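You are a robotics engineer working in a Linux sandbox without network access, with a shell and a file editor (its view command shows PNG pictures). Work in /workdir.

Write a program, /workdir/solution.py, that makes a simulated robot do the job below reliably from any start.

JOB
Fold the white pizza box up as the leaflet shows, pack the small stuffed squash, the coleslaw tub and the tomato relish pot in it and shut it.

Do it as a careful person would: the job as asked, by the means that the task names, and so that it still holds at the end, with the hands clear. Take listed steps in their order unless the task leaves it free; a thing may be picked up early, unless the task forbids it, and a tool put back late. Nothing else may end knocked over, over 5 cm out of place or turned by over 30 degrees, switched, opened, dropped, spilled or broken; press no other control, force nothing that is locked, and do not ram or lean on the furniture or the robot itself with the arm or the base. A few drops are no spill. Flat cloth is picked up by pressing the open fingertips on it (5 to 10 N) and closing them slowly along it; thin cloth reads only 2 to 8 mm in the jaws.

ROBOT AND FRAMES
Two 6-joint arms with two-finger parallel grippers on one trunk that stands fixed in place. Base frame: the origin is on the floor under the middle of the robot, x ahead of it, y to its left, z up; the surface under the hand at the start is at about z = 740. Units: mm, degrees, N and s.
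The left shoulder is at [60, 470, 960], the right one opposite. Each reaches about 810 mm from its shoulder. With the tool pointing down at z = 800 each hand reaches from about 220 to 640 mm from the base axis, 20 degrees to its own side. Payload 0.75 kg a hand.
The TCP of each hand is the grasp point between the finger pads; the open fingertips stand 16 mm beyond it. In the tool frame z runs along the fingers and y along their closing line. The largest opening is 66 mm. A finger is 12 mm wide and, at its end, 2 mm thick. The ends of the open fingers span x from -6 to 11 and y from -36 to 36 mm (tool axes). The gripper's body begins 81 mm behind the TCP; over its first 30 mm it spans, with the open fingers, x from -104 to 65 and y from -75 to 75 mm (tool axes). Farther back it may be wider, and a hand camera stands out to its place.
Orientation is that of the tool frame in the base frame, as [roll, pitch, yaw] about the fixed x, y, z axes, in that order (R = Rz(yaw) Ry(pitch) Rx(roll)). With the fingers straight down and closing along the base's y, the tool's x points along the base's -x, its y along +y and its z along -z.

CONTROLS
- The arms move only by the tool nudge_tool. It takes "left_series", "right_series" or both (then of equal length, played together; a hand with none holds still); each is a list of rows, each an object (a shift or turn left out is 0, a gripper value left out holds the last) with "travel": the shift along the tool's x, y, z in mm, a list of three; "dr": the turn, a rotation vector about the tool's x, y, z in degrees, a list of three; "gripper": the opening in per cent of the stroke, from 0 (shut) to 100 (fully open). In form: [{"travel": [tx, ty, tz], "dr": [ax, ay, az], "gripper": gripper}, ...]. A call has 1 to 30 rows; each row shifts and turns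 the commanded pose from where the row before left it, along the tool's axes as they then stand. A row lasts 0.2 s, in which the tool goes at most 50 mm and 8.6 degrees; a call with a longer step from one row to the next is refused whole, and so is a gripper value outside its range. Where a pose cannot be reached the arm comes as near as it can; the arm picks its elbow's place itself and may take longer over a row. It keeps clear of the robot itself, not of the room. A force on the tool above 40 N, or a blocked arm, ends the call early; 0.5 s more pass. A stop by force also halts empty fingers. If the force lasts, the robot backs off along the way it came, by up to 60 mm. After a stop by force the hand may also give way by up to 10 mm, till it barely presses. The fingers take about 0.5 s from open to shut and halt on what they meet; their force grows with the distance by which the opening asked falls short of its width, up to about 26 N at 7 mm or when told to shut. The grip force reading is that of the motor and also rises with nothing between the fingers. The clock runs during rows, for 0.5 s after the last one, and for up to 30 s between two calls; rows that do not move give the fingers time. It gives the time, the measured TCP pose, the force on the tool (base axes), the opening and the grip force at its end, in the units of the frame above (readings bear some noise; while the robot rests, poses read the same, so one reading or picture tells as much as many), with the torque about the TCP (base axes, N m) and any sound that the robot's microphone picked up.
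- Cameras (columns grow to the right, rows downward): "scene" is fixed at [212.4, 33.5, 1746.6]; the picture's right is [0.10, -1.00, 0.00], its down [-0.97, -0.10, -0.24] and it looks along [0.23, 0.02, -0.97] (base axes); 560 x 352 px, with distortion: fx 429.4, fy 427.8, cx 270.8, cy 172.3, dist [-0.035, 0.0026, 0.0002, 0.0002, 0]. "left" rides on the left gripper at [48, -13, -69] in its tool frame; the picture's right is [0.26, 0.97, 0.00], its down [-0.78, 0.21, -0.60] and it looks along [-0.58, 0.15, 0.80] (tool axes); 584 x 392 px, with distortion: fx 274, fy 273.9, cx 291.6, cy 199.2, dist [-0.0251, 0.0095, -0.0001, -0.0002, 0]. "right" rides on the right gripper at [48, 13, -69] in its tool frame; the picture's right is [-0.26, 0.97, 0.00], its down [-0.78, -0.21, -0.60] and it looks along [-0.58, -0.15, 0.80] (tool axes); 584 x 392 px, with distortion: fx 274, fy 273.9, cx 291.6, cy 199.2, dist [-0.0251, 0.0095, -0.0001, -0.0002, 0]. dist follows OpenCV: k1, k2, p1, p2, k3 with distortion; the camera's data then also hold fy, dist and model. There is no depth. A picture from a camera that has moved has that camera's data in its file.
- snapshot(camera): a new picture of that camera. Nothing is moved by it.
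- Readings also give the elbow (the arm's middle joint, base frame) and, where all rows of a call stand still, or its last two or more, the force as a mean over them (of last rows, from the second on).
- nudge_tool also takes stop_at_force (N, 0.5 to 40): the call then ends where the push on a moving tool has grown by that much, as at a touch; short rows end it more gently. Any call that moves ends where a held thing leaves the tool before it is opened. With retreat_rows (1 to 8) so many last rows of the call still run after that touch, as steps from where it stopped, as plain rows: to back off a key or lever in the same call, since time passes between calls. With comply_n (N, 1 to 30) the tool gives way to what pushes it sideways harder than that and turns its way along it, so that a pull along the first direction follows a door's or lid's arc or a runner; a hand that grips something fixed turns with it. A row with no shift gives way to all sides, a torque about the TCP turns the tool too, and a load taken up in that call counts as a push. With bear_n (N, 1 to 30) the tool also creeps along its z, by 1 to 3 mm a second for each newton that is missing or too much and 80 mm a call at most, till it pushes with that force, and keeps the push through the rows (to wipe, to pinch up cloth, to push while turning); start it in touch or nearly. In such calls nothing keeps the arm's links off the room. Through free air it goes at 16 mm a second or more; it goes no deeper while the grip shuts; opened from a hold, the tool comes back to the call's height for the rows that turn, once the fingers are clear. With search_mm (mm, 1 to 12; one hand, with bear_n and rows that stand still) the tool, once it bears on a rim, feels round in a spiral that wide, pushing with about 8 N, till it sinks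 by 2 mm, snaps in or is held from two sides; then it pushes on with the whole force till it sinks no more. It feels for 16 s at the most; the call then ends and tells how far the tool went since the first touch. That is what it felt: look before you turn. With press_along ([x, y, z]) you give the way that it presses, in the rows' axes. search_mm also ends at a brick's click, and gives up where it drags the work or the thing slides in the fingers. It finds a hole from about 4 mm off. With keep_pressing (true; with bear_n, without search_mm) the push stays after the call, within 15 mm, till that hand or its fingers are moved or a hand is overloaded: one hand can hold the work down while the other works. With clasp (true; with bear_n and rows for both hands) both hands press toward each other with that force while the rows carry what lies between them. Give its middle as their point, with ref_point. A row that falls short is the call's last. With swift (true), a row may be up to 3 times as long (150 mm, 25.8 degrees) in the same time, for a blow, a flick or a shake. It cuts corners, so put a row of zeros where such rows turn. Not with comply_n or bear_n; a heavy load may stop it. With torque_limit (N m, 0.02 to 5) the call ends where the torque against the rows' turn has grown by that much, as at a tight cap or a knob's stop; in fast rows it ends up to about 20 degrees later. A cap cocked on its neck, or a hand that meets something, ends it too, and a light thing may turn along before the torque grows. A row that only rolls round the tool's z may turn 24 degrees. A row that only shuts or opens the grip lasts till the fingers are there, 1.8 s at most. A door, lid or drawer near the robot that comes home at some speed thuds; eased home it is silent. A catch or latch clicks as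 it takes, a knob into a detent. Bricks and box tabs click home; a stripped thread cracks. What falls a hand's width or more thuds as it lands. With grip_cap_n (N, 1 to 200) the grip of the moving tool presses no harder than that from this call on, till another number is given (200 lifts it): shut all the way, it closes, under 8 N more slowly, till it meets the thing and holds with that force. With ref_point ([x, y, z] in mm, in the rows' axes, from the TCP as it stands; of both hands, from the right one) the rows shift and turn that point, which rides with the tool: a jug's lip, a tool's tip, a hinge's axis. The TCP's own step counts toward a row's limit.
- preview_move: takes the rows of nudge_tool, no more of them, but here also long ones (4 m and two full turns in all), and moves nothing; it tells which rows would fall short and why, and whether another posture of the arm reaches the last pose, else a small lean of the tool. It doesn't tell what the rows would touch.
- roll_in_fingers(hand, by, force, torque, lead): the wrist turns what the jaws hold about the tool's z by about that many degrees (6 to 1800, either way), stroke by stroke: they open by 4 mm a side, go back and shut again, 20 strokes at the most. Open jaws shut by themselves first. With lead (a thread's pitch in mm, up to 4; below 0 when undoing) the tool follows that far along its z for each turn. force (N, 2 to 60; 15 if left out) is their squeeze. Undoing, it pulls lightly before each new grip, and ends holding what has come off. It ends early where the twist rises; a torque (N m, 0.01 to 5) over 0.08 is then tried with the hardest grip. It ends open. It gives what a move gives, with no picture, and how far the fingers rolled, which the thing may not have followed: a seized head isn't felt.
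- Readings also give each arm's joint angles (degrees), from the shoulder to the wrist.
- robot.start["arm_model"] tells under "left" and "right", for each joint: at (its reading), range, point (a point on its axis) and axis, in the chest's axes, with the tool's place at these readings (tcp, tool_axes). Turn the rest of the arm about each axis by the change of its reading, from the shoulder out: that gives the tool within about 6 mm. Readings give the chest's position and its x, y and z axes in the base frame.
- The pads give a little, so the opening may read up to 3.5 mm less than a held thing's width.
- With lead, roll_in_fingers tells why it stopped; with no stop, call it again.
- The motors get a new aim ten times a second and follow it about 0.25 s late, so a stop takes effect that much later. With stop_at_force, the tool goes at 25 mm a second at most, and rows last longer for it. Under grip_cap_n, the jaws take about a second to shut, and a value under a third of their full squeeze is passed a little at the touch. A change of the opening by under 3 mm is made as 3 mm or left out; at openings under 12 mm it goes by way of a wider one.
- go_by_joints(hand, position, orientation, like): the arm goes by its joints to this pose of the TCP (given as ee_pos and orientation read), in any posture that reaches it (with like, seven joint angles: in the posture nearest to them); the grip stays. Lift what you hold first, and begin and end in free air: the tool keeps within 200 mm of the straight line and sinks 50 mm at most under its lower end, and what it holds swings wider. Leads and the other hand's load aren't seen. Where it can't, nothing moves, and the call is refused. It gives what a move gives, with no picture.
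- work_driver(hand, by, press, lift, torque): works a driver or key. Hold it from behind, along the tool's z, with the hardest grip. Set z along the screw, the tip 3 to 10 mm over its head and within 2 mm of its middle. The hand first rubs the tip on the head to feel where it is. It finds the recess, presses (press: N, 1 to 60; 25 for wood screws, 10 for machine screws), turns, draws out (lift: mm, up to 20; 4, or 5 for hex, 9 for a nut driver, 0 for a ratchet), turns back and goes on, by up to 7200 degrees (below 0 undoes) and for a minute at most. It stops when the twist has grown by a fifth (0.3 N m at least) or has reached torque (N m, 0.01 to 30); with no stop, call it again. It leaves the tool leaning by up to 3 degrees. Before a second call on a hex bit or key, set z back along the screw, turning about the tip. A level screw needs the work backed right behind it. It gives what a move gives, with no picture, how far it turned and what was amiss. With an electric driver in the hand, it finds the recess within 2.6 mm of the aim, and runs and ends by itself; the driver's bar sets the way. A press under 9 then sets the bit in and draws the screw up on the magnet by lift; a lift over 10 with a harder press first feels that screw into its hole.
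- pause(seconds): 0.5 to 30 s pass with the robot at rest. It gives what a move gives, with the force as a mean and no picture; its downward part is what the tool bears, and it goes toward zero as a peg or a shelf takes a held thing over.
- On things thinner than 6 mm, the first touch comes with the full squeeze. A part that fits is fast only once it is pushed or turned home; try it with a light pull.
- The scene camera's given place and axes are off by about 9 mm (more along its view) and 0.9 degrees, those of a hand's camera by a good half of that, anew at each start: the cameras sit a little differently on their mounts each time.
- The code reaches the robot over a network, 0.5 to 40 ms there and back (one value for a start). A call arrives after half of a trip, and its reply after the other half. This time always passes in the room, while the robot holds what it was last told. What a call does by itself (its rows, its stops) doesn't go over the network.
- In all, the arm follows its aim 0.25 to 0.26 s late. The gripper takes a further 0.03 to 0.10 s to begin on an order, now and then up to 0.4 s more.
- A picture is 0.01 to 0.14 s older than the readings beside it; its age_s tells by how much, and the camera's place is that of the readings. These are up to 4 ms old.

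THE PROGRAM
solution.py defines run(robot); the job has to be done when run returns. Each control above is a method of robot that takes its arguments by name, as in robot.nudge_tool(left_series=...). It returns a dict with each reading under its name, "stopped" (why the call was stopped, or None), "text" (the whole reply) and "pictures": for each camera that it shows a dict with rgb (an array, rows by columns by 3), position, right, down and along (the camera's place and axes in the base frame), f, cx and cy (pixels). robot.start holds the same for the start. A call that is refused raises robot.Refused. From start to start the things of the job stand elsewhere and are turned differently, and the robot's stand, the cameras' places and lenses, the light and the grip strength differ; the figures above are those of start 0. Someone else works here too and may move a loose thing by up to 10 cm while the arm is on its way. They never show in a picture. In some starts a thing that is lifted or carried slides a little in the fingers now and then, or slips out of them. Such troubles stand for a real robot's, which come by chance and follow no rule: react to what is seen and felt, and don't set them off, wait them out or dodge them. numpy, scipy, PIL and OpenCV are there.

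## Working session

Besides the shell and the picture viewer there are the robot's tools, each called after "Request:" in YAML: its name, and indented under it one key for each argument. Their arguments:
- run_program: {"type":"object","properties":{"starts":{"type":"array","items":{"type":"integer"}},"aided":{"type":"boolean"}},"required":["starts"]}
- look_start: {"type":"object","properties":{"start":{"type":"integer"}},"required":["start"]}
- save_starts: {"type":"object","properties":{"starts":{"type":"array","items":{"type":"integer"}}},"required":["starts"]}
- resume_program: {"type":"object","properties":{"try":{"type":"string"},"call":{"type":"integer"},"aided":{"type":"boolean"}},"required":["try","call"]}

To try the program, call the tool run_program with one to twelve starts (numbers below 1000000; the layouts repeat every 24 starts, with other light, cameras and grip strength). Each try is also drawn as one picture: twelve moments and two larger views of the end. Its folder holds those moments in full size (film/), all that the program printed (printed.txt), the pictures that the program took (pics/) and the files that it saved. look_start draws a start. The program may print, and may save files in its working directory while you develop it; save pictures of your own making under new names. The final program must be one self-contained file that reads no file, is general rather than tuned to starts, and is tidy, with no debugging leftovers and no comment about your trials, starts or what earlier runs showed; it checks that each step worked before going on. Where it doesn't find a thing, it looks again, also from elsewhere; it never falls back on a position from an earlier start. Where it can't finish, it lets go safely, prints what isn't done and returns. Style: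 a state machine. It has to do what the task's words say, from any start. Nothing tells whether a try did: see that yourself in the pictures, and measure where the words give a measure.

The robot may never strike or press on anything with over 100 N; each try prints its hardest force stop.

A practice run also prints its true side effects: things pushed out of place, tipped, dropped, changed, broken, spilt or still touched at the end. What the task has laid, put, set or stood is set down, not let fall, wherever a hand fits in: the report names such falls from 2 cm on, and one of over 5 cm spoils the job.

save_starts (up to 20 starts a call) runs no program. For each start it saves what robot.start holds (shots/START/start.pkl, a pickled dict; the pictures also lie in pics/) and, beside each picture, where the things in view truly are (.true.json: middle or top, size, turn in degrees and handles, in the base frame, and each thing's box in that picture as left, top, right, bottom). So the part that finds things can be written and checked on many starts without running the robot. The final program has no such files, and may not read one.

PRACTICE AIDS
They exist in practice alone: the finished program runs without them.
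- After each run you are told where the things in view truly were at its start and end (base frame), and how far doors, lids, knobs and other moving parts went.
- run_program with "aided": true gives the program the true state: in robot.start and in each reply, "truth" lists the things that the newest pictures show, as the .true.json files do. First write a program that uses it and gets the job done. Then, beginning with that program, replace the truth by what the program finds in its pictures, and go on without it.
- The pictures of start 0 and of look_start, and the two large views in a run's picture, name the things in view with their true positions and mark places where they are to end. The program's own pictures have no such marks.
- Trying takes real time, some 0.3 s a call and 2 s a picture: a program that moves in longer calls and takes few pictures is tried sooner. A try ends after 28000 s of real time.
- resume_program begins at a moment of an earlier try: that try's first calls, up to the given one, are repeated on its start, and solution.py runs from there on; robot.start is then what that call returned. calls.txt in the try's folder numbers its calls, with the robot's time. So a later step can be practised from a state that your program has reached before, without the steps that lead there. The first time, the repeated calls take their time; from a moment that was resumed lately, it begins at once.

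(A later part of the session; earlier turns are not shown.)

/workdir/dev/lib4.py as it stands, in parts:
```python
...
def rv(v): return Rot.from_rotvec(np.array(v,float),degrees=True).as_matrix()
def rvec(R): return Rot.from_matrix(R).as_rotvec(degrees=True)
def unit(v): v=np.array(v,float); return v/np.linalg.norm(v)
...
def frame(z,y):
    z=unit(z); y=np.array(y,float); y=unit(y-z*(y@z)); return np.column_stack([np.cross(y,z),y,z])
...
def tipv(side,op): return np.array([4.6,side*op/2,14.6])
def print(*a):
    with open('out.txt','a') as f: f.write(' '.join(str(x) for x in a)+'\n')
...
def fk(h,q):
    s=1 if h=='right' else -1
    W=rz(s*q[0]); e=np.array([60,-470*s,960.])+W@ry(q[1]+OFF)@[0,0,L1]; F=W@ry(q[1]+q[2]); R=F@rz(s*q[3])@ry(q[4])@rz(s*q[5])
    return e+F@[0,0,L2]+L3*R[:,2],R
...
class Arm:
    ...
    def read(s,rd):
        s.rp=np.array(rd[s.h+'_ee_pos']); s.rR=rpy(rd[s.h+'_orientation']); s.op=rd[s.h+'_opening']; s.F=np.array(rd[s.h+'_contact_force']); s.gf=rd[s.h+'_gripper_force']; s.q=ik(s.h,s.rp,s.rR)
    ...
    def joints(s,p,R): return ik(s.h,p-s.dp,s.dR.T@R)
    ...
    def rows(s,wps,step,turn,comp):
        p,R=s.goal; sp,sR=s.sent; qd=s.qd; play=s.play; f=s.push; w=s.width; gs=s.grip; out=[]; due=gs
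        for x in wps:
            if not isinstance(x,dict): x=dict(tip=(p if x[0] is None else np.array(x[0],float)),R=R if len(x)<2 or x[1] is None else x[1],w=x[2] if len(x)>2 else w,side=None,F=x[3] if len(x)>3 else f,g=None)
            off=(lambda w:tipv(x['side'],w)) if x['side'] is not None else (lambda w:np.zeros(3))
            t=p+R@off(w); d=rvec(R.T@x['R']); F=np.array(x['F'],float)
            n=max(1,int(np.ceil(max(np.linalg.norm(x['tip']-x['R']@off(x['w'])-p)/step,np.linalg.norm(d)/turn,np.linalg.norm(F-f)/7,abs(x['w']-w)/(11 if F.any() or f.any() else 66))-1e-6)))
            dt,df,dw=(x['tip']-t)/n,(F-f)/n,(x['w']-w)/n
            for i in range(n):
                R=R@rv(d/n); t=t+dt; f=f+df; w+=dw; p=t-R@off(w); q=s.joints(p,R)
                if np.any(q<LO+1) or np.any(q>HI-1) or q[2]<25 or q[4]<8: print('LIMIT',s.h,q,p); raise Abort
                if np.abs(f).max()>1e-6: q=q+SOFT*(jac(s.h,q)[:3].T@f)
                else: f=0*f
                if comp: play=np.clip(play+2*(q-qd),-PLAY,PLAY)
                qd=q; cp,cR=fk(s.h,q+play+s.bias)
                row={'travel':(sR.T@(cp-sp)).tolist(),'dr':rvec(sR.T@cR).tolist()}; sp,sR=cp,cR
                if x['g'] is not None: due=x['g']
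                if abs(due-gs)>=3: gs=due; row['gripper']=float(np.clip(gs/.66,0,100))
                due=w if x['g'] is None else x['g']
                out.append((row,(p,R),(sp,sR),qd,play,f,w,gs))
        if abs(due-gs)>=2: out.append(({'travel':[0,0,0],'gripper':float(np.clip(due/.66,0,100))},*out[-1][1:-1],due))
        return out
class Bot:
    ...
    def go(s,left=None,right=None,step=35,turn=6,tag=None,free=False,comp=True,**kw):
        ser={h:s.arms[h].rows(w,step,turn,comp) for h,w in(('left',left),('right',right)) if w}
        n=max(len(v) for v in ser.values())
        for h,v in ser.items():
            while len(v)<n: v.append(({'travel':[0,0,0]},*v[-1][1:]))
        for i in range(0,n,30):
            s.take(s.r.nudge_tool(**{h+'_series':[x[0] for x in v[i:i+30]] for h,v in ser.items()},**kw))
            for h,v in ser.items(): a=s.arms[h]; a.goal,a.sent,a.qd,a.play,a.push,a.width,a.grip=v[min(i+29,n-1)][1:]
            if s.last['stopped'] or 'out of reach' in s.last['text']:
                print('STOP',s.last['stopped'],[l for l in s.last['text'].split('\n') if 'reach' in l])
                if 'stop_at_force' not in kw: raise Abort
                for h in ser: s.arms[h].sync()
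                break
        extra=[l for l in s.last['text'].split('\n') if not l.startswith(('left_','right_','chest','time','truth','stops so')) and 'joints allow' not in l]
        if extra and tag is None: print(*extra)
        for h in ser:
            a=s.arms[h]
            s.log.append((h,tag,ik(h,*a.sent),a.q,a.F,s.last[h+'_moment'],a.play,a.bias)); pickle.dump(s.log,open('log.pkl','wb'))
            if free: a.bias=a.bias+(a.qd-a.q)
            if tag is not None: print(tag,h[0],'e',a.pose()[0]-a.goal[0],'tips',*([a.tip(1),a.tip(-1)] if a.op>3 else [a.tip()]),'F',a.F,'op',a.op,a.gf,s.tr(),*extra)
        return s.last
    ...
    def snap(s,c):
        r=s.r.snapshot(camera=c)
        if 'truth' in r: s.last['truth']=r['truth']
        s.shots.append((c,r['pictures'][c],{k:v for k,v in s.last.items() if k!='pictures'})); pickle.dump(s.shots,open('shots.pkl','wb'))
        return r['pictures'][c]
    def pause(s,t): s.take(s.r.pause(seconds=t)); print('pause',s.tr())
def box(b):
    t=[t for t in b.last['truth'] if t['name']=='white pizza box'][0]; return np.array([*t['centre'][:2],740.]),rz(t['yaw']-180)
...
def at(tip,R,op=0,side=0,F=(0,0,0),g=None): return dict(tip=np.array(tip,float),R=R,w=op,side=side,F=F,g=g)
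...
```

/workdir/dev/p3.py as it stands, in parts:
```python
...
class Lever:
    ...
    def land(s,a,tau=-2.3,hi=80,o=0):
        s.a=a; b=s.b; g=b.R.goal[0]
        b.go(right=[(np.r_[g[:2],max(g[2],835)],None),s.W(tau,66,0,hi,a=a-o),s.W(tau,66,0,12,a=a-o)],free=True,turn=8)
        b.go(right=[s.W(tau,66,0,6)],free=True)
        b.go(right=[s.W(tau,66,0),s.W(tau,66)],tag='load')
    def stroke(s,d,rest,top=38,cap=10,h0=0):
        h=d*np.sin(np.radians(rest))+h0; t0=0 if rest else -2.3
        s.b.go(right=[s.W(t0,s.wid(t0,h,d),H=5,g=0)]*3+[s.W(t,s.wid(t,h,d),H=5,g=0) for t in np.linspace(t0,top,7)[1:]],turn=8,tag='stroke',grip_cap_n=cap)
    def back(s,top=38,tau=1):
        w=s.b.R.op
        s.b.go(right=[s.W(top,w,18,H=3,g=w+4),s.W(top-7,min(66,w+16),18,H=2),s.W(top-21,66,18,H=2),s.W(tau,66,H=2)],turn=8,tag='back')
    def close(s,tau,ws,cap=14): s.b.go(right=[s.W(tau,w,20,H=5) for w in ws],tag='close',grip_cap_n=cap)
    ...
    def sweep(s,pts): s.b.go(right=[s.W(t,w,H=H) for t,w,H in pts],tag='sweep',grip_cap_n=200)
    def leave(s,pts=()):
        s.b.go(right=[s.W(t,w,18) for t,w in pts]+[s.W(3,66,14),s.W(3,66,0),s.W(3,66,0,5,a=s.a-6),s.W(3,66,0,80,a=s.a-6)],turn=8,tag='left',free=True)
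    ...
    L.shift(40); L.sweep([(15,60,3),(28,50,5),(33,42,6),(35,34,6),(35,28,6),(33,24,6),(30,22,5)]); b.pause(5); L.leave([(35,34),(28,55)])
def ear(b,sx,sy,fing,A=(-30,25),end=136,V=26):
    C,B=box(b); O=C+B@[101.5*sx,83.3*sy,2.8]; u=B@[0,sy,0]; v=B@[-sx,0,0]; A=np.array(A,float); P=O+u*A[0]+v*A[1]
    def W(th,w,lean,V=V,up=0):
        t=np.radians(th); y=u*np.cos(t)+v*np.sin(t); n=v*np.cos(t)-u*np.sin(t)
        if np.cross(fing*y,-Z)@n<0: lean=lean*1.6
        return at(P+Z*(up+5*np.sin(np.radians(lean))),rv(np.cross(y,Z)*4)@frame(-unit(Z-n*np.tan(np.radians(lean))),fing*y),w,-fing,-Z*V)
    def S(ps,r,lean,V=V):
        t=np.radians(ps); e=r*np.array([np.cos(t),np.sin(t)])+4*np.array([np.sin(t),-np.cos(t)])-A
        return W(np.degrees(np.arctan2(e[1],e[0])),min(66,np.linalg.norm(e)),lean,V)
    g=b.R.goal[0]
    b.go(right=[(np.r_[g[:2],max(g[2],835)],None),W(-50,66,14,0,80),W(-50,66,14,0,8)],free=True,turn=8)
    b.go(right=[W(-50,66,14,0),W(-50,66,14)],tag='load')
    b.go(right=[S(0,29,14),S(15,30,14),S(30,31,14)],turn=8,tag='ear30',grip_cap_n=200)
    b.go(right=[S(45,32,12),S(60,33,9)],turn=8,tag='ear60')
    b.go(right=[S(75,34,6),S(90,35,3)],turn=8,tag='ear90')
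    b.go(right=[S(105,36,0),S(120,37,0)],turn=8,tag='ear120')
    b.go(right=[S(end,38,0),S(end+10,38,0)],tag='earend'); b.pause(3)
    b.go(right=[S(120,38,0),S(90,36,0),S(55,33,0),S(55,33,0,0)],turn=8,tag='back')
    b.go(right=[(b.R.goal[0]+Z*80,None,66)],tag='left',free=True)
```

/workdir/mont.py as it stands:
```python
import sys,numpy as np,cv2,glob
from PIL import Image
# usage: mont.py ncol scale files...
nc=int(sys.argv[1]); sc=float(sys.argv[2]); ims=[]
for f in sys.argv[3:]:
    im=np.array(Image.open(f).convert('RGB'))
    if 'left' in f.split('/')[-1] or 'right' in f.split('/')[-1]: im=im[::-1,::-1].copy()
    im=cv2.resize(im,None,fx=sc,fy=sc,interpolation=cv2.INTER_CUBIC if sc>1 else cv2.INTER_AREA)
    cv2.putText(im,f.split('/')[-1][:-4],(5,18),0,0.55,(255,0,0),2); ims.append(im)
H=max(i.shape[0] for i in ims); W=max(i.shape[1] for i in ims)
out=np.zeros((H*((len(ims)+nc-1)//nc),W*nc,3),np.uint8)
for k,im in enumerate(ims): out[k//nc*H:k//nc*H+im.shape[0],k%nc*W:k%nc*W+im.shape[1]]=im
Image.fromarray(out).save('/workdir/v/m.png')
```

```bash
cd /workdir && cat last.sh; ls start0/pics; cat runs/032_start12/out.txt | tail -30; ls runs/032_start12; python3 - <<'E'
import json
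t=json.load(open('shots/12/pics/000_scene.true.json'))
for x in (t if isinstance(t,list) else t.get('things',t)): print(x)
E
```

```text
#!/bin/bash
# show out.txt of last run and montage of its pictures
cd /workdir; d=$(ls -d runs/* | tail -1); echo $d; cat $d/out.txt; python3 mont.py ${1:-3} ${2:-0.8} $(ls $d/pics/*.png | grep -v '/000_')
000_left.json
000_left.png
000_right.json
000_right.png
000_scene.json
000_scene.png
load r e [-2.3 -1.1 -1.3] tips [303.7 -118.0 747.2] [348.4 -165.8 744.1] F [4.2 6.9 20.7] op 65.5 0.1 rs=78 ls=67 box 417,-230,741 -9 0
ear30 r e [-1.4 -3.6 -0.7] tips [343.4 -109.7 747.2] [349.9 -169.0 744.9] F [1.2 1.1 19.9] op 59.7 0.0 box 417,-231,741 -9 0
ear60 r e [0.3 -5.5 -0.4] tips [359.0 -122.3 746.6] [350.8 -171.1 744.1] F [0.3 -1.2 22.1] op 49.5 0.1 rs=84 box 417,-231,741 -9 0
ear90 r e [1.3 -7.4 -0.5] tips [366.1 -141.1 744.9] [351.2 -173.2 743.0] F [-0.2 -2.3 23.6] op 35.5 0.1 box 417,-231,741 -9 0
ear120 r e [1.1 -8.0 -0.4] tips [362.1 -160.3 743.5] [350.8 -173.7 742.5] F [5.7 2.1 16.7] op 17.6 0.2 rs=81 box 417,-231,741 -9 0
earend r e [2.4 -5.4 -0.1] tips [350.2 -163.9 743.2] [353.6 -175.9 742.4] F [1.6 1.7 20.0] op 12.5 22.9 box 429,-208,741 15 0
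pause box 429,-208,741 15 0
back r e [0.8 -0.5 1.6] tips [358.6 -114.6 748.0] [350.5 -165.8 744.5] F [-0.3 0.4 -1.7] op 51.9 0.0 rs=76 box 427,-209,742 15 0
left r e [-1.1 -3.0 -0.4] tips [357.7 -110.3 826.3] [347.6 -175.3 822.1] F [0.0 -0.2 -2.7] op 65.9 0.1 box 427,-209,742 15 0
load r e [0.9 1.3 0.2] tips [329.7 -332.6 748.4] [368.3 -279.3 744.6] F [3.1 2.9 22.7] op 65.9 0.3 box 427,-209,741 15 0
ear30 r e [-3.9 0.9 0.2] tips [364.7 -339.7 747.9] [363.9 -279.3 744.6] F [3.9 3.9 11.1] op 60.5 1.4 rs=79 box 422,-212,741 16 0
ear60 r e [-3.4 0.7 -0.2] tips [377.4 -327.6 746.5] [363.9 -279.2 743.7] F [-4.6 -1.4 25.9] op 50.3 0.0 rs=80 box 422,-212,741 16 0
ear90 r e [-3.2 1.0 -0.1] tips [381.6 -309.3 745.2] [364.2 -279.3 743.2] F [-1.3 -1.0 23.3] op 34.7 0.1 box 422,-213,741 16 0
LIMIT right [32.5 25.6 119.5 -9.0 34.9 178.7] [371.1 -292.8 758.3]
calls.txt
film
film.png
log.pkl
out.txt
pics
printed.txt
shots.pkl
solution.py
{'name': 'white pizza box', 'centre': [422.0, -164.0, 741.0], 'size': [203.0, 173.0, 3.0], 'yaw': -180.0, 'tilt': 0, 'foot_top_z': [740.0, 743.0], 'box': [252, 146, 316, 214]}
{'name': 'small stuffed squash', 'centre': [593.0, 152.0, 768.0], 'size': [56.0, 125.0, 37.0], 'yaw': -86.0, 'tilt': 0, 'foot_top_z': [750.0, 787.0], 'box': [164, 108, 184, 148]}
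{'name': 'white pizza box inside', 'top': [422.0, -165.0, 743.0], 'size': [176.0, 136.0], 'yaw': -180.0}
{'name': 'coleslaw tub', 'centre': [473.0, 145.0, 769.0], 'size': [56.0, 56.0, 38.0], 'yaw': -86.0, 'tilt': 0, 'foot_top_z': [750.0, 788.0], 'box': [168, 155, 187, 175]}
{'name': 'tomato relish pot', 'centre': [396.0, 140.0, 765.0], 'size': [42.0, 42.0, 30.0], 'yaw': -86.0, 'tilt': 0, 'foot_top_z': [750.0, 780.0], 'box': [173, 183, 188, 198]}
{'name': 'cherry cheese board', 'centre': [518.0, 147.0, 745.0], 'size': [120.0, 300.0, 10.0], 'yaw': -86.0, 'tilt': 0, 'foot_top_z': [740.0, 750.0], 'box': [154, 107, 203, 204]}
{'name': 'white pizza box right side', 'centre': [296.0, -164.0, 741.0], 'moves': 'turns', 'axis': [0.0, 1.0, 0.0], 'pivot': [320.0, -164.0, 741.0], 'now': -0.0, 'shut_open': [90.0, 0.0], 'box': [258, 209, 317, 230]}
{'name': 'white pizza box back wall', 'centre': [422.0, -275.0, 741.0], 'moves': 'turns', 'axis': [-1.0, 0.0, 0.0], 'pivot': [422.0, -250.0, 741.0], 'now': -0.0, 'shut_open': [90.0, 0.0], 'box': [314, 142, 333, 209]}
{'name': 'white pizza box front wall', 'centre': [422.0, -53.0, 741.0], 'moves': 'turns', 'axis': [1.0, 0.0, 0.0], 'pivot': [422.0, -77.0, 741.0], 'now': -0.0, 'shut_open': [90.0, 0.0], 'box': [236, 147, 257, 215]}
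{'name': 'white pizza box right back ear', 'centre': [296.0, -275.0, 741.0], 'handles': [[300.0, -296.0, 741.0]], 'moves': 'turns', 'axis': [-1.0, 0.0, 0.0], 'pivot': [295.0, -247.0, 741.0], 'now': 0.0, 'shut_open': [90.0, 0.0], 'box': [316, 208, 336, 225]}
{'name': 'white pizza box right front ear', 'centre': [296.0, -52.0, 741.0], 'handles': [[300.0, -29.0, 741.0]], 'moves': 'turns', 'axis': [1.0, 0.0, 0.0], 'pivot': [295.0, -81.0, 741.0], 'now': -0.0, 'shut_open': [90.0, 0.0], 'box': [239, 214, 260, 230]}
{'name': 'white pizza box wall top', 'centre': [421.0, -25.0, 741.0], 'moves': 'turns', 'axis': [1.0, 0.0, 0.0], 'pivot': [421.0, -28.0, 741.0], 'now': -0.0, 'shut_open': [90.0, 0.0], 'box': [234, 150, 240, 214]}
{'name': 'white pizza box left side', 'centre': [548.0, -163.0, 741.0], 'moves': 'turns', 'axis': [0.0, -1.0, 0.0], 'pivot': [523.0, -164.0, 741.0], 'now': 0.0, 'shut_open': [90.0, 0.0], 'box': [252, 129, 289, 147]}
{'name': 'white pizza box inner wall', 'centre': [421.0, 3.0, 741.0], 'handles': [[421.0, 19.0, 741.0]], 'moves': 'turns', 'axis': [1.0, 0.0, 0.0], 'pivot': [421.0, -21.0, 741.0], 'now': -0.0, 'shut_open': [90.0, 0.0], 'box': [218, 150, 239, 214]}
{'name': 'white pizza box left back ear', 'centre': [548.0, -274.0, 741.0], 'handles': [[538.0, -295.0, 741.0]], 'moves': 'turns', 'axis': [-1.0, 0.0, 0.0], 'pivot': [549.0, -247.0, 741.0], 'now': 0.0, 'shut_open': [90.0, 0.0], 'box': [310, 128, 327, 141]}
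{'name': 'white pizza box left front ear', 'centre': [548.0, -51.0, 741.0], 'handles': [[538.0, -28.0, 741.0]], 'moves': 'turns', 'axis': [1.0, 0.0, 0.0], 'pivot': [548.0, -80.0, 741.0], 'now': -0.0, 'shut_open': [90.0, 0.0], 'box': [233, 133, 254, 148]}
```

View /workdir/start0/pics/000_scene.png

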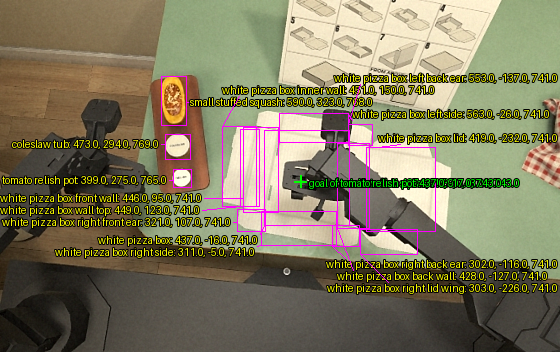

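```bash
cd /workdir && cat dev/dry.py && python3 - <<'E'
s=open('dev/p3.py').read()
i=s.index('def ear(')
s=s[:i]+'''def pick(b,Rs,p):
    """finger choice by wrist roll margin"""
    return min((1,-1),key=lambda f:max(abs(b.R.joints(p,R(f))[5]) for R in Rs))
def ear(b,sx,sy,A=(-30,25),end=122,V=26):
    C,B=box(b); O=C+B@[101.5*sx,83.3*sy,2.8]; u=B@[0,sy,0]; v=B@[-sx,0,0]; A=np.array(A,float); P=O+u*A[0]+v*A[1]
    fing=pick(b,[lambda f,t=t:frame(-Z,f*(u*np.cos(t)+v*np.sin(t))) for t in (-.9,0,.8)],P)
    def W(th,w,lean,V=V,up=0):
        t=np.radians(th); y=u*np.cos(t)+v*np.sin(t); n=v*np.cos(t)-u*np.sin(t)
        if np.cross(fing*y,-Z)@n<0: lean=lean*1.6
        return at(P+Z*(up+5*np.sin(np.radians(lean))),rv(np.cross(y,Z)*4)@frame(-unit(Z-n*np.tan(np.radians(lean))),fing*y),w,-fing,-Z*V)
    def S(ps,r,lean,V=V):
        t=np.radians(ps); e=r*np.array([np.cos(t),np.sin(t)])+4*np.array([np.sin(t),-np.cos(t)])-A
        return W(np.degrees(np.arctan2(e[1],e[0])),min(66,np.linalg.norm(e)),lean,V)
    travel(b,W(-50,66,14,0,80))
    b.go(right=[W(-50,66,14,0,8)],free=True,turn=8)
    b.go(right=[W(-50,66,14,0),W(-50,66,14)])
    b.go(right=[S(0,29,14),S(15,30,14),S(30,31,14),S(45,32,12),S(60,33,9)],turn=8,tag='ear60',grip_cap_n=200)
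    b.go(right=[S(75,34,6),S(90,35,3),S(105,36,0),S(end,37,0)],turn=8,tag='earend'); b.pause(3)
    b.go(right=[S(105,36,0),S(90,36,0),S(55,33,0),S(55,33,0,0)],turn=8)
    b.go(right=[(b.R.goal[0]+Z*80,None,66)],tag='left',free=True)
def travel(b,wp,h='right',zmin=835):
    """to a waypoint by joint interpolation, at height"""
    a=b.arms[h]; g,R=a.goal; p=wp['tip']-wp['R']@tipv(wp['side'],wp['w']); top=np.r_[g[:2],max(g[2],zmin)]
    q0,q1=a.joints(top,R),a.joints(p,wp['R']); n=int(max(np.abs(q1-q0).max()/25,1))+1
    way=[(top,None)]
    for i in range(1,n):
        x,Q=fk(h,q0+(q1-q0)*i/n); x=x+a.dp; x[2]=max(x[2],min(top[2],p[2])); way.append((x,a.dR@Q))
    b.go(**{h:way+[wp]},free=True,turn=8,step=45)
'''
s=s.replace("b.go(right=[(np.r_[g[:2],max(g[2],835)],None),s.W(tau,66,0,hi,a=a-o),s.W(tau,66,0,12,a=a-o)],free=True,turn=8)","travel(b,s.W(tau,66,0,hi,a=a-o)); b.go(right=[s.W(tau,66,0,12,a=a-o)],free=True,turn=8)")
open('dev/p3.py','w').write(s)
E
cat > dev/e20.py <<'E'
def main(b):
    b.snap('scene'); b.go(right=[(b.R.goal[0]+[10,0,20],None)],free=True)
    C,B=box(b); out=B@[1,0,0]; cr=C+B@[101.5,0,1.4]
    L=Lever(b,cr,out,pick(b,[lambda f:frame(-Z,f*out)],cr)); L.land(41,3)
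    L.sweep([(15,60,3),(28,50,5),(33,42,6),(35,34,6),(35,28,6),(33,24,6),(30,22,5)]); b.pause(5); L.leave([(35,34),(28,55)])
    for sx,sy in((1,1),(1,-1),(-1,-1),(-1,1)): ear(b,sx,sy)
    b.snap('right'); b.snap('scene')
E
cat dev/lib4.py dev/p3.py dev/e20.py > solution.py; rm -f out.txt; python3 dev/dry.py 417 -230 -9 | tail -5; grep -c . out.txt; grep LIMIT out.txt
```

```text
import sys,pickle,json,numpy as np,os
sys.path.insert(0,'/workdir'); os.chdir('/tmp'); open('out.txt','w')
import solution as S
class Fake:
    def __init__(s,c):
        s.start=pickle.load(open('/workdir/shots/12/start.pkl','rb')); s.rd=dict(s.start); s.t=0
        s.rd['truth']=s.start['truth']=[{'name':'white pizza box','centre':[c[0],c[1],741],'yaw':c[2]+180,'tilt':0}]; s.rd['text']=''; s.rd['stopped']=None; s.Q=[]
    def nudge_tool(s,**k):
        for h in('left','right'):
            for r in k.get(h+'_series',[]):
                R=S.rpy(s.rd[h+'_orientation']); assert np.linalg.norm(r['travel'])<50 and np.linalg.norm(r.get('dr',[0]))<8.6,r
                p=s.rd[h+'_ee_pos']+R@r['travel']; R=R@S.rv(r.get('dr',[0,0,0])); s.rd[h+'_ee_pos']=p; s.rd[h+'_orientation']=S.Rot.from_matrix(R).as_euler('xyz',degrees=True); s.t+=.2; s.Q.append(S.ik(h,p,R))
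        s.t+=.5; return s.rd
    def snapshot(s,camera): return {'pictures':{camera:None}}
    def pause(s,seconds): s.t+=seconds; return s.rd
f=Fake([float(x) for x in sys.argv[1:4]]); S.run(f); Q=np.array(f.Q)
print('t',f.t,'qmin',Q.min(0),'qmax',Q.max(0),'maxstep',np.abs(np.diff(Q,axis=0)).max(0)); os.system('grep -B1 LIMIT out.txt | cut -c1-150')Traceback (most recent call last):
  File "/workdir/dev/dry.py", line 16, in <module>
    f=Fake([float(x) for x in sys.argv[1:4]]); S.run(f); Q=np.array(f.Q)
                                               ~~~~~^^^
  File "/workdir/solution.py", line 114, in run
    try: main(Bot(robot))
         ~~~~^^^^^^^^^^^^
  File "/workdir/solution.py", line 188, in main
    for sx,sy in((1,1),(1,-1),(-1,-1),(-1,1)): ear(b,sx,sy)
                                               ~~~^^^^^^^^^
  File "/workdir/solution.py", line 173, in ear
    b.go(right=[S(105,36,0),S(90,36,0),S(55,33,0),S(55,33,0,0)],turn=8)
    ~~~~^^^^^^^^^^^^^^^^^^^^^^^^^^^^^^^^^^^^^^^^^^^^^^^^^^^^^^^^^^^^^^^
  File "/workdir/solution.py", line 84, in go
    s.take(s.r.nudge_tool(**{h+'_series':[x[0] for x in v[i:i+30]] for h,v in ser.items()},**kw))
           ~~~~~~~~~~~~~~^^^^^^^^^^^^^^^^^^^^^^^^^^^^^^^^^^^^^^^^^^^^^^^^^^^^^^^^^^^^^^^^^^^^^^^
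  File "/workdir/dev/dry.py", line 11, in nudge_tool
    R=S.rpy(s.rd[h+'_orientation']); assert np.linalg.norm(r['travel'])<50 and np.linalg.norm(r.get('dr',[0]))<8.6,r
                                            ^^^^^^^^^^^^^^^^^^^^^^^^^^^^^^^^^^^^^^^^^^^^^^^^^^^^^^^^^^^^^^^^^^^^^^
AssertionError: {'travel': [5.938421369706176, -7.863042971682571, -0.7634367499030332], 'dr': [0.03143770137206482, 1.0885889346466313, 8.593240607640304]}
grep: out.txt: No such file or directory
grep: out.txt: No such file or directory
```

```bash
cd /workdir && python3 - <<'E'
s=open('dev/lib4.py').read()
s=s.replace("""                row={'travel':(sR.T@(cp-sp)).tolist(),'dr':rvec(sR.T@cR).tolist()}; sp,sR=cp,cR
""","""                dr=rvec(sR.T@cR); dv=sR.T@(cp-sp); k=max(1,np.linalg.norm(dr)/8.5,np.linalg.norm(dv)/49)
                row={'travel':(dv/k).tolist(),'dr':(dr/k).tolist()}; sp,sR=sp+sR@dv/k,sR@rv(dr/k)
""")
open('dev/lib4.py','w').write(s)
E
cat dev/lib4.py dev/p3.py dev/e20.py > solution.py; python3 dev/dry.py 417 -230 -9 | tail -5
```

```text
t 82.10000000000038 qmin [19.2 9.2 51.5 -69.9 10.1 -54.5] qmax [56.3 62.4 136.0 15.0 87.7 130.7] maxstep [3.8 4.9 6.5 18.5 7.7 27.1]
```

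Request:
resume_program:
  try: "runs/031_start12"
  call: 52
  aided: true

```text
start 12: the program ran to its end; ended at 114 s after 7 calls; force stops 1, the hardest at 40 N; side effects: supper box left side is still touched; picture: runs/033_start12/film.png
truly, at the start (base frame, mm): white pizza box middle [422.0, -164.0, 741.0], turned -180.0 degrees; small stuffed squash middle [593.0, 152.0, 768.0], turned -86.0 degrees; white pizza box inside top [422.0, -165.0, 743.0], turned -180.0 degrees; coleslaw tub middle [473.0, 145.0, 769.0], turned -86.0 degrees; tomato relish pot middle [396.0, 140.0, 765.0], turned -86.0 degrees; cherry cheese board middle [518.0, 147.0, 745.0], turned -86.0 degrees; white pizza box right side middle [296.0, -164.0, 741.0], turned to -0.0 degrees (shut 90.0, open 0.0); white pizza box back wall middle [422.0, -275.0, 741.0], turned to -0.0 degrees (shut 90.0, open 0.0); white pizza box front wall middle [422.0, -53.0, 741.0], turned to -0.0 degrees (shut 90.0, open 0.0); white pizza box right back ear middle [296.0, -275.0, 741.0], turned to 0.0 degrees (shut 90.0, open 0.0); white pizza box right front ear middle [296.0, -52.0, 741.0], turned to -0.0 degrees (shut 90.0, open 0.0); white pizza box wall top middle [421.0, -25.0, 741.0], turned to -0.0 degrees (shut 90.0, open 0.0); white pizza box left side middle [548.0, -163.0, 741.0], turned to 0.0 degrees (shut 90.0, open 0.0); white pizza box inner wall middle [421.0, 3.0, 741.0], turned to -0.0 degrees (shut 90.0, open 0.0); white pizza box left back ear middle [548.0, -274.0, 741.0], turned to 0.0 degrees (shut 90.0, open 0.0); white pizza box left front ear middle [548.0, -51.0, 741.0], turned to -0.0 degrees (shut 90.0, open 0.0)
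truly, at the end (base frame, mm): white pizza box middle [412.0, -232.0, 741.0], turned 171.0 degrees; small stuffed squash middle [593.0, 152.0, 768.0], turned -86.0 degrees; white pizza box inside top [411.0, -234.0, 743.0], turned 171.0 degrees; coleslaw tub middle [473.0, 145.0, 769.0], turned -86.0 degrees; tomato relish pot middle [396.0, 140.0, 765.0], turned -86.0 degrees; white pizza box left side middle [494.0, -244.0, 759.0], turned to 136.4 degrees (shut 90.0, open 0.0); white pizza box left front ear middle [513.0, -133.0, 760.0], turned to -4.5 degrees (shut 90.0, open 0.0); white pizza box left back ear middle [480.0, -354.0, 760.0], turned to -4.5 degrees (shut 90.0, open 0.0); white pizza box front wall middle [428.0, -122.0, 742.0], turned to 0.1 degrees (shut 90.0, open 0.0); white pizza box back wall middle [395.0, -342.0, 742.0], turned to 0.1 degrees (shut 90.0, open 0.0); white pizza box wall top middle [432.0, -94.0, 742.0], turned to 0.1 degrees (shut 90.0, open 0.0); white pizza box right side middle [306.0, -216.0, 766.0], turned to 77.9 degrees (shut 90.0, open 0.0); white pizza box inner wall middle [436.0, -67.0, 742.0], turned to 1.0 degrees (shut 90.0, open 0.0); white pizza box right front ear middle [323.0, -105.0, 766.0], turned to 1.3 degrees (shut 90.0, open 0.0); white pizza box right back ear middle [290.0, -326.0, 765.0], turned to -0.1 degrees (shut 90.0, open 0.0); white pizza box lid middle [379.0, -447.0, 742.0], turned to -0.1 degrees (shut 90.0, open 0.0)
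truly, parts that move: white pizza box right side turns from 90 (shut) to 0 (open) degrees: -0 at the start, -0 to 78.2 on the way, 77.9 at the end; white pizza box back wall turns from 90 (shut) to 0 (open) degrees: -0 at the start, -0 to 0.1 on the way, 0.1 at the end; white pizza box front wall turns from 90 (shut) to 0 (open) degrees: -0 at the start, -0 to 0.1 on the way, 0.1 at the end; white pizza box right back ear turns from 90 (shut) to 0 (open) degrees: 0 at the start, -0.1 to 0 on the way, -0.1 at the end; white pizza box right front ear turns from 90 (shut) to 0 (open) degrees: -0 at the start, -0 to 1.5 on the way, 1.3 at the end; white pizza box wall top turns from 90 (shut) to 0 (open) degrees: -0 at the start, -0 to 0.1 on the way, 0.1 at the end; white pizza box left side turns from 90 (shut) to 0 (open) degrees: 0 at the start, 0 to 136.5 on the way, 136.4 at the end; white pizza box inner wall turns from 90 (shut) to 0 (open) degrees: -0 at the start, -0 to 1.1 on the way, 1 at the end
```

```bash
cd /workdir && ./last.sh 3 0.9
```

```text
runs/033_start12
load r e [-1.7 -0.7 -0.5] tips [475.7 -239.9 742.5] [539.4 -250.6 745.5] F [9.4 4.4 24.7] op 64.7 0.1 ls=67 rs=78 rfe=2 box 417,-230,741 -9 0
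STOP stopped in row 11 (right hand): the force on the tool passed its limit at 40 N (the readings are from after the stop); the commanded pose is now the measured one []
```

View /workdir/v/m.png

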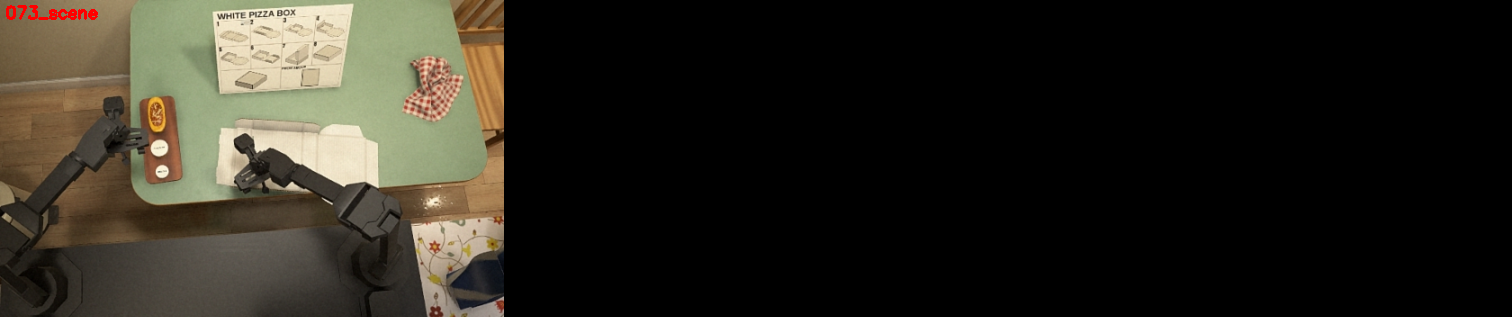

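```bash
cd /workdir && python3 - <<'E'
s=open('dev/lib4.py').read()
s=s.replace("if 'stop_at_force' not in kw: raise Abort","if not s.last['stopped']: raise Abort")
s=s.replace("if free: a.bias=","if free and not s.last['stopped']: a.bias=")
open('dev/lib4.py','w').write(s)
s=open('dev/e20.py').read()
s=s.replace(",(35,28,6),(33,24,6),(30,22,5)])",",(35,28,6),(35,25,5)])")
open('dev/e20.py','w').write(s)
E
cat dev/lib4.py dev/p3.py dev/e20.py > solution.py; python3 dev/dry.py 417 -230 -9 | tail -5
```

```text
t 81.90000000000038 qmin [19.2 9.2 51.5 -70.3 10.1 -54.5] qmax [56.3 62.4 136.0 15.0 87.7 130.7] maxstep [3.8 4.9 6.5 18.5 7.7 27.1]
```

Request:
resume_program:
  try: "runs/031_start12"
  call: 52
  aided: true

```text
start 12: the program ran to its end; ended at 191 s after 43 calls; force stops 0; side effects: none; picture: runs/034_start12/film.png
truly, at the start (base frame, mm): white pizza box middle [422.0, -164.0, 741.0], turned -180.0 degrees; small stuffed squash middle [593.0, 152.0, 768.0], turned -86.0 degrees; white pizza box inside top [422.0, -165.0, 743.0], turned -180.0 degrees; coleslaw tub middle [473.0, 145.0, 769.0], turned -86.0 degrees; tomato relish pot middle [396.0, 140.0, 765.0], turned -86.0 degrees; cherry cheese board middle [518.0, 147.0, 745.0], turned -86.0 degrees; white pizza box right side middle [296.0, -164.0, 741.0], turned to -0.0 degrees (shut 90.0, open 0.0); white pizza box back wall middle [422.0, -275.0, 741.0], turned to -0.0 degrees (shut 90.0, open 0.0); white pizza box front wall middle [422.0, -53.0, 741.0], turned to -0.0 degrees (shut 90.0, open 0.0); white pizza box right back ear middle [296.0, -275.0, 741.0], turned to 0.0 degrees (shut 90.0, open 0.0); white pizza box right front ear middle [296.0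, -52.0, 741.0], turned to -0.0 degrees (shut 90.0, open 0.0); white pizza box wall top middle [421.0, -25.0, 741.0], turned to -0.0 degrees (shut 90.0, open 0.0); white pizza box left side middle [548.0, -163.0, 741.0], turned to 0.0 degrees (shut 90.0, open 0.0); white pizza box inner wall middle [421.0, 3.0, 741.0], turned to -0.0 degrees (shut 90.0, open 0.0); white pizza box left back ear middle [548.0, -274.0, 741.0], turned to 0.0 degrees (shut 90.0, open 0.0); white pizza box left front ear middle [548.0, -51.0, 741.0], turned to -0.0 degrees (shut 90.0, open 0.0)
truly, at the end (base frame, mm): white pizza box middle [408.0, -234.0, 741.0], turned 172.0 degrees; small stuffed squash middle [593.0, 152.0, 768.0], turned -86.0 degrees; white pizza box inside top [407.0, -236.0, 743.0], turned 172.0 degrees; coleslaw tub middle [473.0, 145.0, 769.0], turned -86.0 degrees; tomato relish pot middle [396.0, 140.0, 765.0], turned -86.0 degrees; white pizza box right front ear middle [342.0, -131.0, 772.0], turned to 71.7 degrees (shut 90.0, open 0.0); white pizza box right side middle [302.0, -219.0, 766.0], turned to 77.1 degrees (shut 90.0, open 0.0); white pizza box front wall middle [424.0, -124.0, 742.0], turned to 0.2 degrees (shut 90.0, open 0.0); white pizza box wall top middle [428.0, -97.0, 742.0], turned to 0.1 degrees (shut 90.0, open 0.0); white pizza box inner wall middle [431.0, -70.0, 742.0], turned to 0.7 degrees (shut 90.0, open 0.0); white pizza box left front ear middle [498.0, -154.0, 770.0], turned to 71.8 degrees (shut 90.0, open 0.0); white pizza box right back ear middle [312.0, -316.0, 771.0], turned to 65.1 degrees (shut 90.0, open 0.0); white pizza box left side middle [512.0, -249.0, 766.0], turned to 81.4 degrees (shut 90.0, open 0.0);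 white pizza box back wall middle [392.0, -344.0, 742.0], turned to 0.0 degrees (shut 90.0, open 0.0); white pizza box left back ear middle [473.0, -338.0, 770.0], turned to 69.6 degrees (shut 90.0, open 0.0); cherry cheese board middle [518.0, 147.0, 745.0], turned -86.0 degrees
truly, parts that move: white pizza box right side turns from 90 (shut) to 0 (open) degrees: -0 at the start, -0 to 84.9 on the way, 77.1 at the end; white pizza box back wall turns from 90 (shut) to 0 (open) degrees: -0 at the start, -0 to 0.4 on the way, 0 at the end; white pizza box front wall turns from 90 (shut) to 0 (open) degrees: -0 at the start, -0 to 0.5 on the way, 0.2 at the end; white pizza box right back ear turns from 90 (shut) to 0 (open) degrees: 0 at the start, 0 to 65.1 on the way, 65.1 at the end; white pizza box right front ear turns from 90 (shut) to 0 (open) degrees: -0 at the start, -0 to 126.1 on the way, 71.7 at the end; white pizza box wall top turns from 90 (shut) to 0 (open) degrees: -0 at the start, -0 to 0.1 on the way, 0.1 at the end; white pizza box left side turns from 90 (shut) to 0 (open) degrees: 0 at the start, 0 to 140.9 on the way, 81.4 at the end; white pizza box inner wall turns from 90 (shut) to 0 (open) degrees: -0 at the start, -0 to 1.1 on the way, 0.7 at the end
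```

```bash
cd /workdir && ./last.sh 3 0.9
```

```text
runs/034_start12
load r e [-1.4 -1.0 -0.1] tips [476.2 -240.4 742.6] [539.7 -250.9 746.2] F [7.2 2.7 23.1] op 64.4 0.1 ls=67 rs=78 rfe=2 box 417,-230,741 -9 0
sweep r e [-6.4 1.0 2.7] tips [469.7 -238.4 745.1] [491.3 -241.4 760.2] F [8.0 2.6 15.2] op 26.5 4.5 ls=139 lfe=-8 lbe=-8 box 411,-232,741 -9 0
pause ls=141 lfe=-13 lbe=-13 box 410,-232,741 -9 0
left r e [-2.7 -1.4 -3.5] tips [480.1 -241.9 819.5] [544.7 -252.3 822.6] F [-0.3 0.3 -2.7] op 65.5 0.0 ls=82 lfe=-1 lbe=-1 box 410,-232,741 -9 0
ear60 r e [-2.7 -4.4 -1.2] tips [498.0 -146.2 745.5] [490.4 -195.9 742.9] F [2.9 1.4 19.7] op 50.3 0.3 lfe=70 box 410,-232,741 -9 0
earend r e [-3.3 -4.6 -0.6] tips [484.3 -181.1 743.3] [490.2 -195.9 742.3] F [0.4 0.0 20.0] op 16.0 0.6 lfe=128 ls=80 box 410,-230,741 -8 0
pause box 410,-230,741 -8 0
left r e [-1.4 0.2 -5.1] tips [502.1 -133.2 821.4] [491.3 -198.1 817.6] F [1.0 0.6 -2.1] op 65.9 0.0 lfe=72 box 411,-231,741 -8 0
ear60 r e [-3.6 4.8 -0.4] tips [475.1 -289.5 743.5] [467.9 -338.8 746.4] F [4.0 1.6 18.1] op 49.9 0.9 lbe=69 ls=83 box 411,-231,741 -9 0
earend r e [-5.9 3.7 -0.2] tips [473.0 -290.7 742.6] [463.2 -303.3 743.8] F [-6.6 -3.1 28.5] op 16.0 0.0 lbe=123 box 409,-234,741 -9 0
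pause box 409,-234,741 -9 0
left r e [-1.7 -0.7 -4.7] tips [478.3 -288.3 817.8] [469.7 -353.4 822.2] F [0.5 0.1 -2.7] op 65.9 0.0 lbe=70 ls=81 box 411,-234,741 -9 0
ear60 r e [-1.9 -2.1 -0.1] tips [325.9 -276.7 744.2] [318.1 -325.9 747.1] F [-0.4 -1.5 12.7] op 49.9 0.5 rs=85 box 409,-235,741 -8 0
earend r e [0.1 -3.2 -0.2] tips [327.3 -277.6 742.7] [333.0 -292.5 743.6] F [-1.9 -5.1 27.0] op 16.0 0.0 rs=83 box 409,-235,741 -8 0
pause box 409,-235,741 -8 0
left r e [-2.1 0.9 -1.2] tips [326.1 -266.8 821.5] [315.2 -331.7 825.5] F [-1.1 0.4 -2.4] op 65.9 0.1 rs=76 box 409,-234,741 -8 0
ear60 r e [2.5 -5.2 -0.3] tips [350.9 -126.8 746.9] [343.8 -176.1 744.0] F [0.8 -1.9 26.2] op 49.9 0.0 rfe=74 rs=85 box 408,-235,741 -8 0
earend r e [3.0 -7.9 -0.1] tips [353.9 -166.1 743.8] [343.6 -178.3 742.7] F [2.6 -0.8 18.7] op 16.0 0.0 rfe=126 rs=81 box 408,-234,741 -8 0
pause box 408,-234,741 -8 0
left r e [-1.6 1.6 -3.0] tips [346.8 -110.5 824.2] [338.1 -175.6 819.2] F [-1.1 0.6 -2.8] op 65.9 0.0 rfe=72 rs=77 box 408,-234,741 -8 0
```

View /workdir/v/m.png

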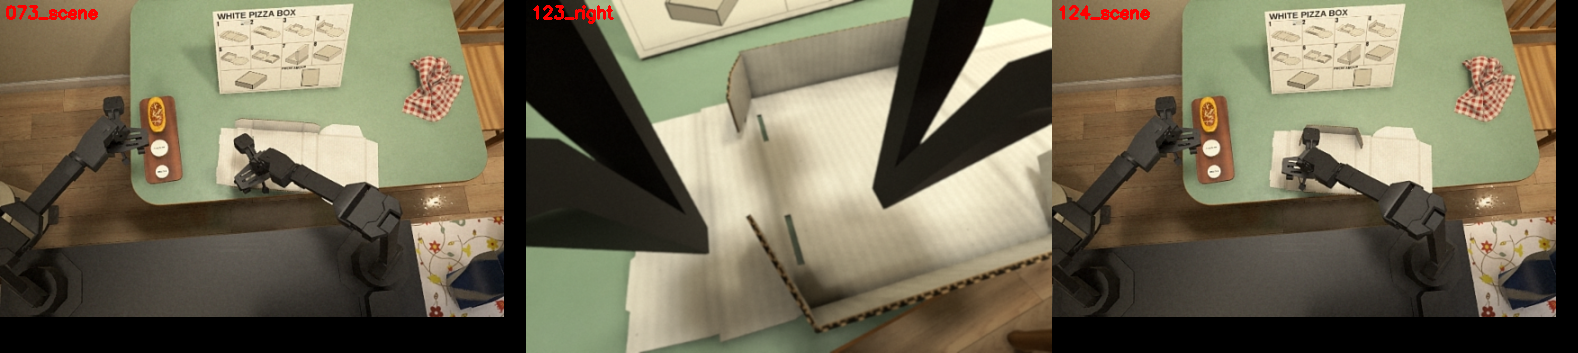

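```bash
cd /workdir && tail -3 runs/034_start12/calls.txt | cut -c1-150
cat > dev/e21.py <<'E'
def main(b):
    b.snap('right'); b.go(right=[(b.R.goal[0]+[10,0,20],None)],free=True)
    C,B=box(b); out=B@[0,1,0]; cr=C+B@[-10,135.6,1.4]; d=53
    L=Lever(b,cr,out,1); L.land(66-d-4)
    L.stroke(d,0,40); L.back(40); L.stroke(d,14,45); L.back(45); L.stroke(d,24,45); L.back(45);  L.stroke(d,30,45); L.close(45,[29,24,20,17,17]); L.back(45)
    b.snap('right')
E
cat dev/lib4.py dev/p3.py dev/e21.py > solution.py; python3 dev/dry.py 408 -234 -8 | tail -5
```

```text
93 191.1 s nudge_tool
94 191.2 s snapshot
95 191.2 s snapshot
t 25.799999999999955 qmin [31.0 17.4 60.5 -2.9 29.3 -36.9] qmax [48.5 55.7 107.6 84.1 87.7 55.0] maxstep [2.5 5.8 8.9 20.8 10.1 21.9]
```

Request:
resume_program:
  try: "runs/034_start12"
  call: 95
  aided: true

```text
start 12: the program ran to its end; ended at 217 s after 16 calls; force stops 0; side effects: supper box front is still touched; supper box roll is still touched; picture: runs/035_start12/film.png
truly, at the start (base frame, mm): white pizza box middle [422.0, -164.0, 741.0], turned -180.0 degrees; small stuffed squash middle [593.0, 152.0, 768.0], turned -86.0 degrees; white pizza box inside top [422.0, -165.0, 743.0], turned -180.0 degrees; coleslaw tub middle [473.0, 145.0, 769.0], turned -86.0 degrees; tomato relish pot middle [396.0, 140.0, 765.0], turned -86.0 degrees; cherry cheese board middle [518.0, 147.0, 745.0], turned -86.0 degrees; white pizza box right side middle [296.0, -164.0, 741.0], turned to -0.0 degrees (shut 90.0, open 0.0); white pizza box back wall middle [422.0, -275.0, 741.0], turned to -0.0 degrees (shut 90.0, open 0.0); white pizza box front wall middle [422.0, -53.0, 741.0], turned to -0.0 degrees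 (shut 90.0, open 0.0); white pizza box right back ear middle [296.0, -275.0, 741.0], turned to 0.0 degrees (shut 90.0, open 0.0); white pizza box right front ear middle [296.0, -52.0, 741.0], turned to -0.0 degrees (shut 90.0, open 0.0); white pizza box wall top middle [421.0, -25.0, 741.0], turned to -0.0 degrees (shut 90.0, open 0.0); white pizza box left side middle [548.0, -163.0, 741.0], turned to 0.0 degrees (shut 90.0, open 0.0); white pizza box inner wall middle [421.0, 3.0, 741.0], turned to -0.0 degrees (shut 90.0, open 0.0); white pizza box left back ear middle [548.0, -274.0, 741.0], turned to 0.0 degrees (shut 90.0, open 0.0); white pizza box left front ear middle [548.0, -51.0, 741.0], turned to -0.0 degrees (shut 90.0, open 0.0)
truly, at the end (base frame, mm): white pizza box middle [404.0, -254.0, 742.0], turned 173.0 degrees; small stuffed squash middle [593.0, 152.0, 768.0], turned -86.0 degrees; coleslaw tub middle [473.0, 145.0, 769.0], turned -86.0 degrees; tomato relish pot middle [396.0, 140.0, 765.0], turned -86.0 degrees; white pizza box inner wall middle [424.0, -91.0, 754.0], turned to 6.5 degrees (shut 90.0, open 0.0); white pizza box wall top middle [421.0, -116.0, 742.0], turned to 19.4 degrees (shut 90.0, open 0.0); white pizza box front wall middle [418.0, -143.0, 741.0], turned to -0.3 degrees (shut 90.0, open 0.0); white pizza box left front ear middle [493.0, -172.0, 770.0], turned to 71.7 degrees (shut 90.0, open 0.0); white pizza box right front ear middle [336.0, -152.0, 772.0], turned to 71.4 degrees (shut 90.0, open 0.0); white pizza box left side middle [509.0, -267.0, 766.0], turned to 81.4 degrees (shut 90.0, open 0.0); white pizza box right side middle [298.0, -241.0, 766.0], turned to 77.1 degrees (shut 90.0, open 0.0); cherry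 cheese board middle [518.0, 147.0, 745.0], turned -86.0 degrees; white pizza box left back ear middle [472.0, -356.0, 770.0], turned to 69.3 degrees (shut 90.0, open 0.0); white pizza box back wall middle [391.0, -364.0, 742.0], turned to 0.0 degrees (shut 90.0, open 0.0); pizza box leaflet middle [759.0, -271.0, 873.0], turned -90.0 degrees; white pizza box lid middle [378.0, -470.0, 742.0], turned to 0.0 degrees (shut 90.0, open 0.0)
truly, parts that move: white pizza box right side turns from 90 (shut) to 0 (open) degrees: -0 at the start, -0 to 84.9 on the way, 77.1 at the end; white pizza box back wall turns from 90 (shut) to 0 (open) degrees: -0 at the start, -0 to 0.4 on the way, 0 at the end; white pizza box front wall turns from 90 (shut) to 0 (open) degrees: -0 at the start, -0.3 to 0.5 on the way, -0.3 at the end; white pizza box right back ear turns from 90 (shut) to 0 (open) degrees: 0 at the start, 0 to 65.1 on the way, 64.8 at the end; white pizza box right front ear turns from 90 (shut) to 0 (open) degrees: -0 at the start, -0 to 126.1 on the way, 71.4 at the end; white pizza box wall top turns from 90 (shut) to 0 (open) degrees: -0 at the start, -0 to 44.6 on the way, 19.4 at the end; white pizza box left side turns from 90 (shut) to 0 (open) degrees: 0 at the start, 0 to 140.9 on the way, 81.4 at the end; white pizza box inner wall turns from 90 (shut) to 0 (open) degrees: -0 at the start, -0.3 to 21.6 on the way, 6.5 at the end
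```

```bash
cd /workdir && ./last.sh 3 0.9
```

```text
runs/035_start12
load r e [-0.3 -0.1 -0.3] tips [424.4 -42.3 740.1] [415.6 -106.8 742.3] F [7.2 8.5 23.2] op 65.1 0.0 rfe=72 lfe=72 rs=77 ls=81 rbe=65 lbe=70 box 407,-234,741 -8 0
stroke r e [-7.9 -4.8 -2.3] tips [413.5 -68.7 776.5] [408.2 -111.5 741.7] F [-0.1 4.3 14.4] op 55.4 2.5 iw=13 wt=33 box 405,-244,741 -8 0
back r e [-1.9 -6.7 -0.9] tips [423.5 -48.9 742.9] [413.1 -113.6 742.1] F [-4.4 -2.3 23.5] op 65.5 0.0 iw=-0 wt=11 box 404,-247,742 -8 0
stroke r e [-6.8 -5.6 -2.5] tips [413.5 -76.9 776.0] [409.2 -112.0 741.8] F [2.0 5.7 18.3] op 49.1 8.2 iw=14 wt=42 box 404,-251,741 -8 0
back r e [-0.6 -6.4 -1.3] tips [424.4 -49.1 742.4] [414.7 -113.0 741.8] F [-2.2 -1.2 24.1] op 64.7 0.1 iw=-0 wt=14 box 404,-251,742 -8 0
stroke r e [-5.5 -6.4 -1.1] tips [414.6 -79.8 775.4] [410.3 -114.5 741.4] F [-0.5 1.2 21.6] op 48.8 8.3 iw=18 wt=43 box 404,-253,742 -7 0
back r e [1.1 -8.2 -1.2] tips [426.2 -50.9 742.5] [416.2 -114.8 742.0] F [-2.9 -1.7 22.7] op 64.7 0.1 iw=1 wt=16 box 404,-253,742 -7 0
stroke r e [-3.3 -6.4 -0.0] tips [416.7 -81.8 774.4] [412.4 -115.5 741.6] F [1.2 3.8 21.4] op 47.2 8.1 iw=20 wt=45 box 404,-253,741 -7 0
close r e [-2.4 2.0 9.4] tips [416.3 -83.0 774.9] [412.1 -115.6 741.6] F [1.5 5.6 22.8] op 46.8 13.8 iw=22 box 404,-253,741 -7 0
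back r e [2.8 -9.5 -0.9] tips [428.2 -51.5 743.0] [417.8 -116.6 742.1] F [-1.5 -2.3 22.7] op 65.9 0.1 iw=6 wt=19 box 404,-254,742 -7 0
```

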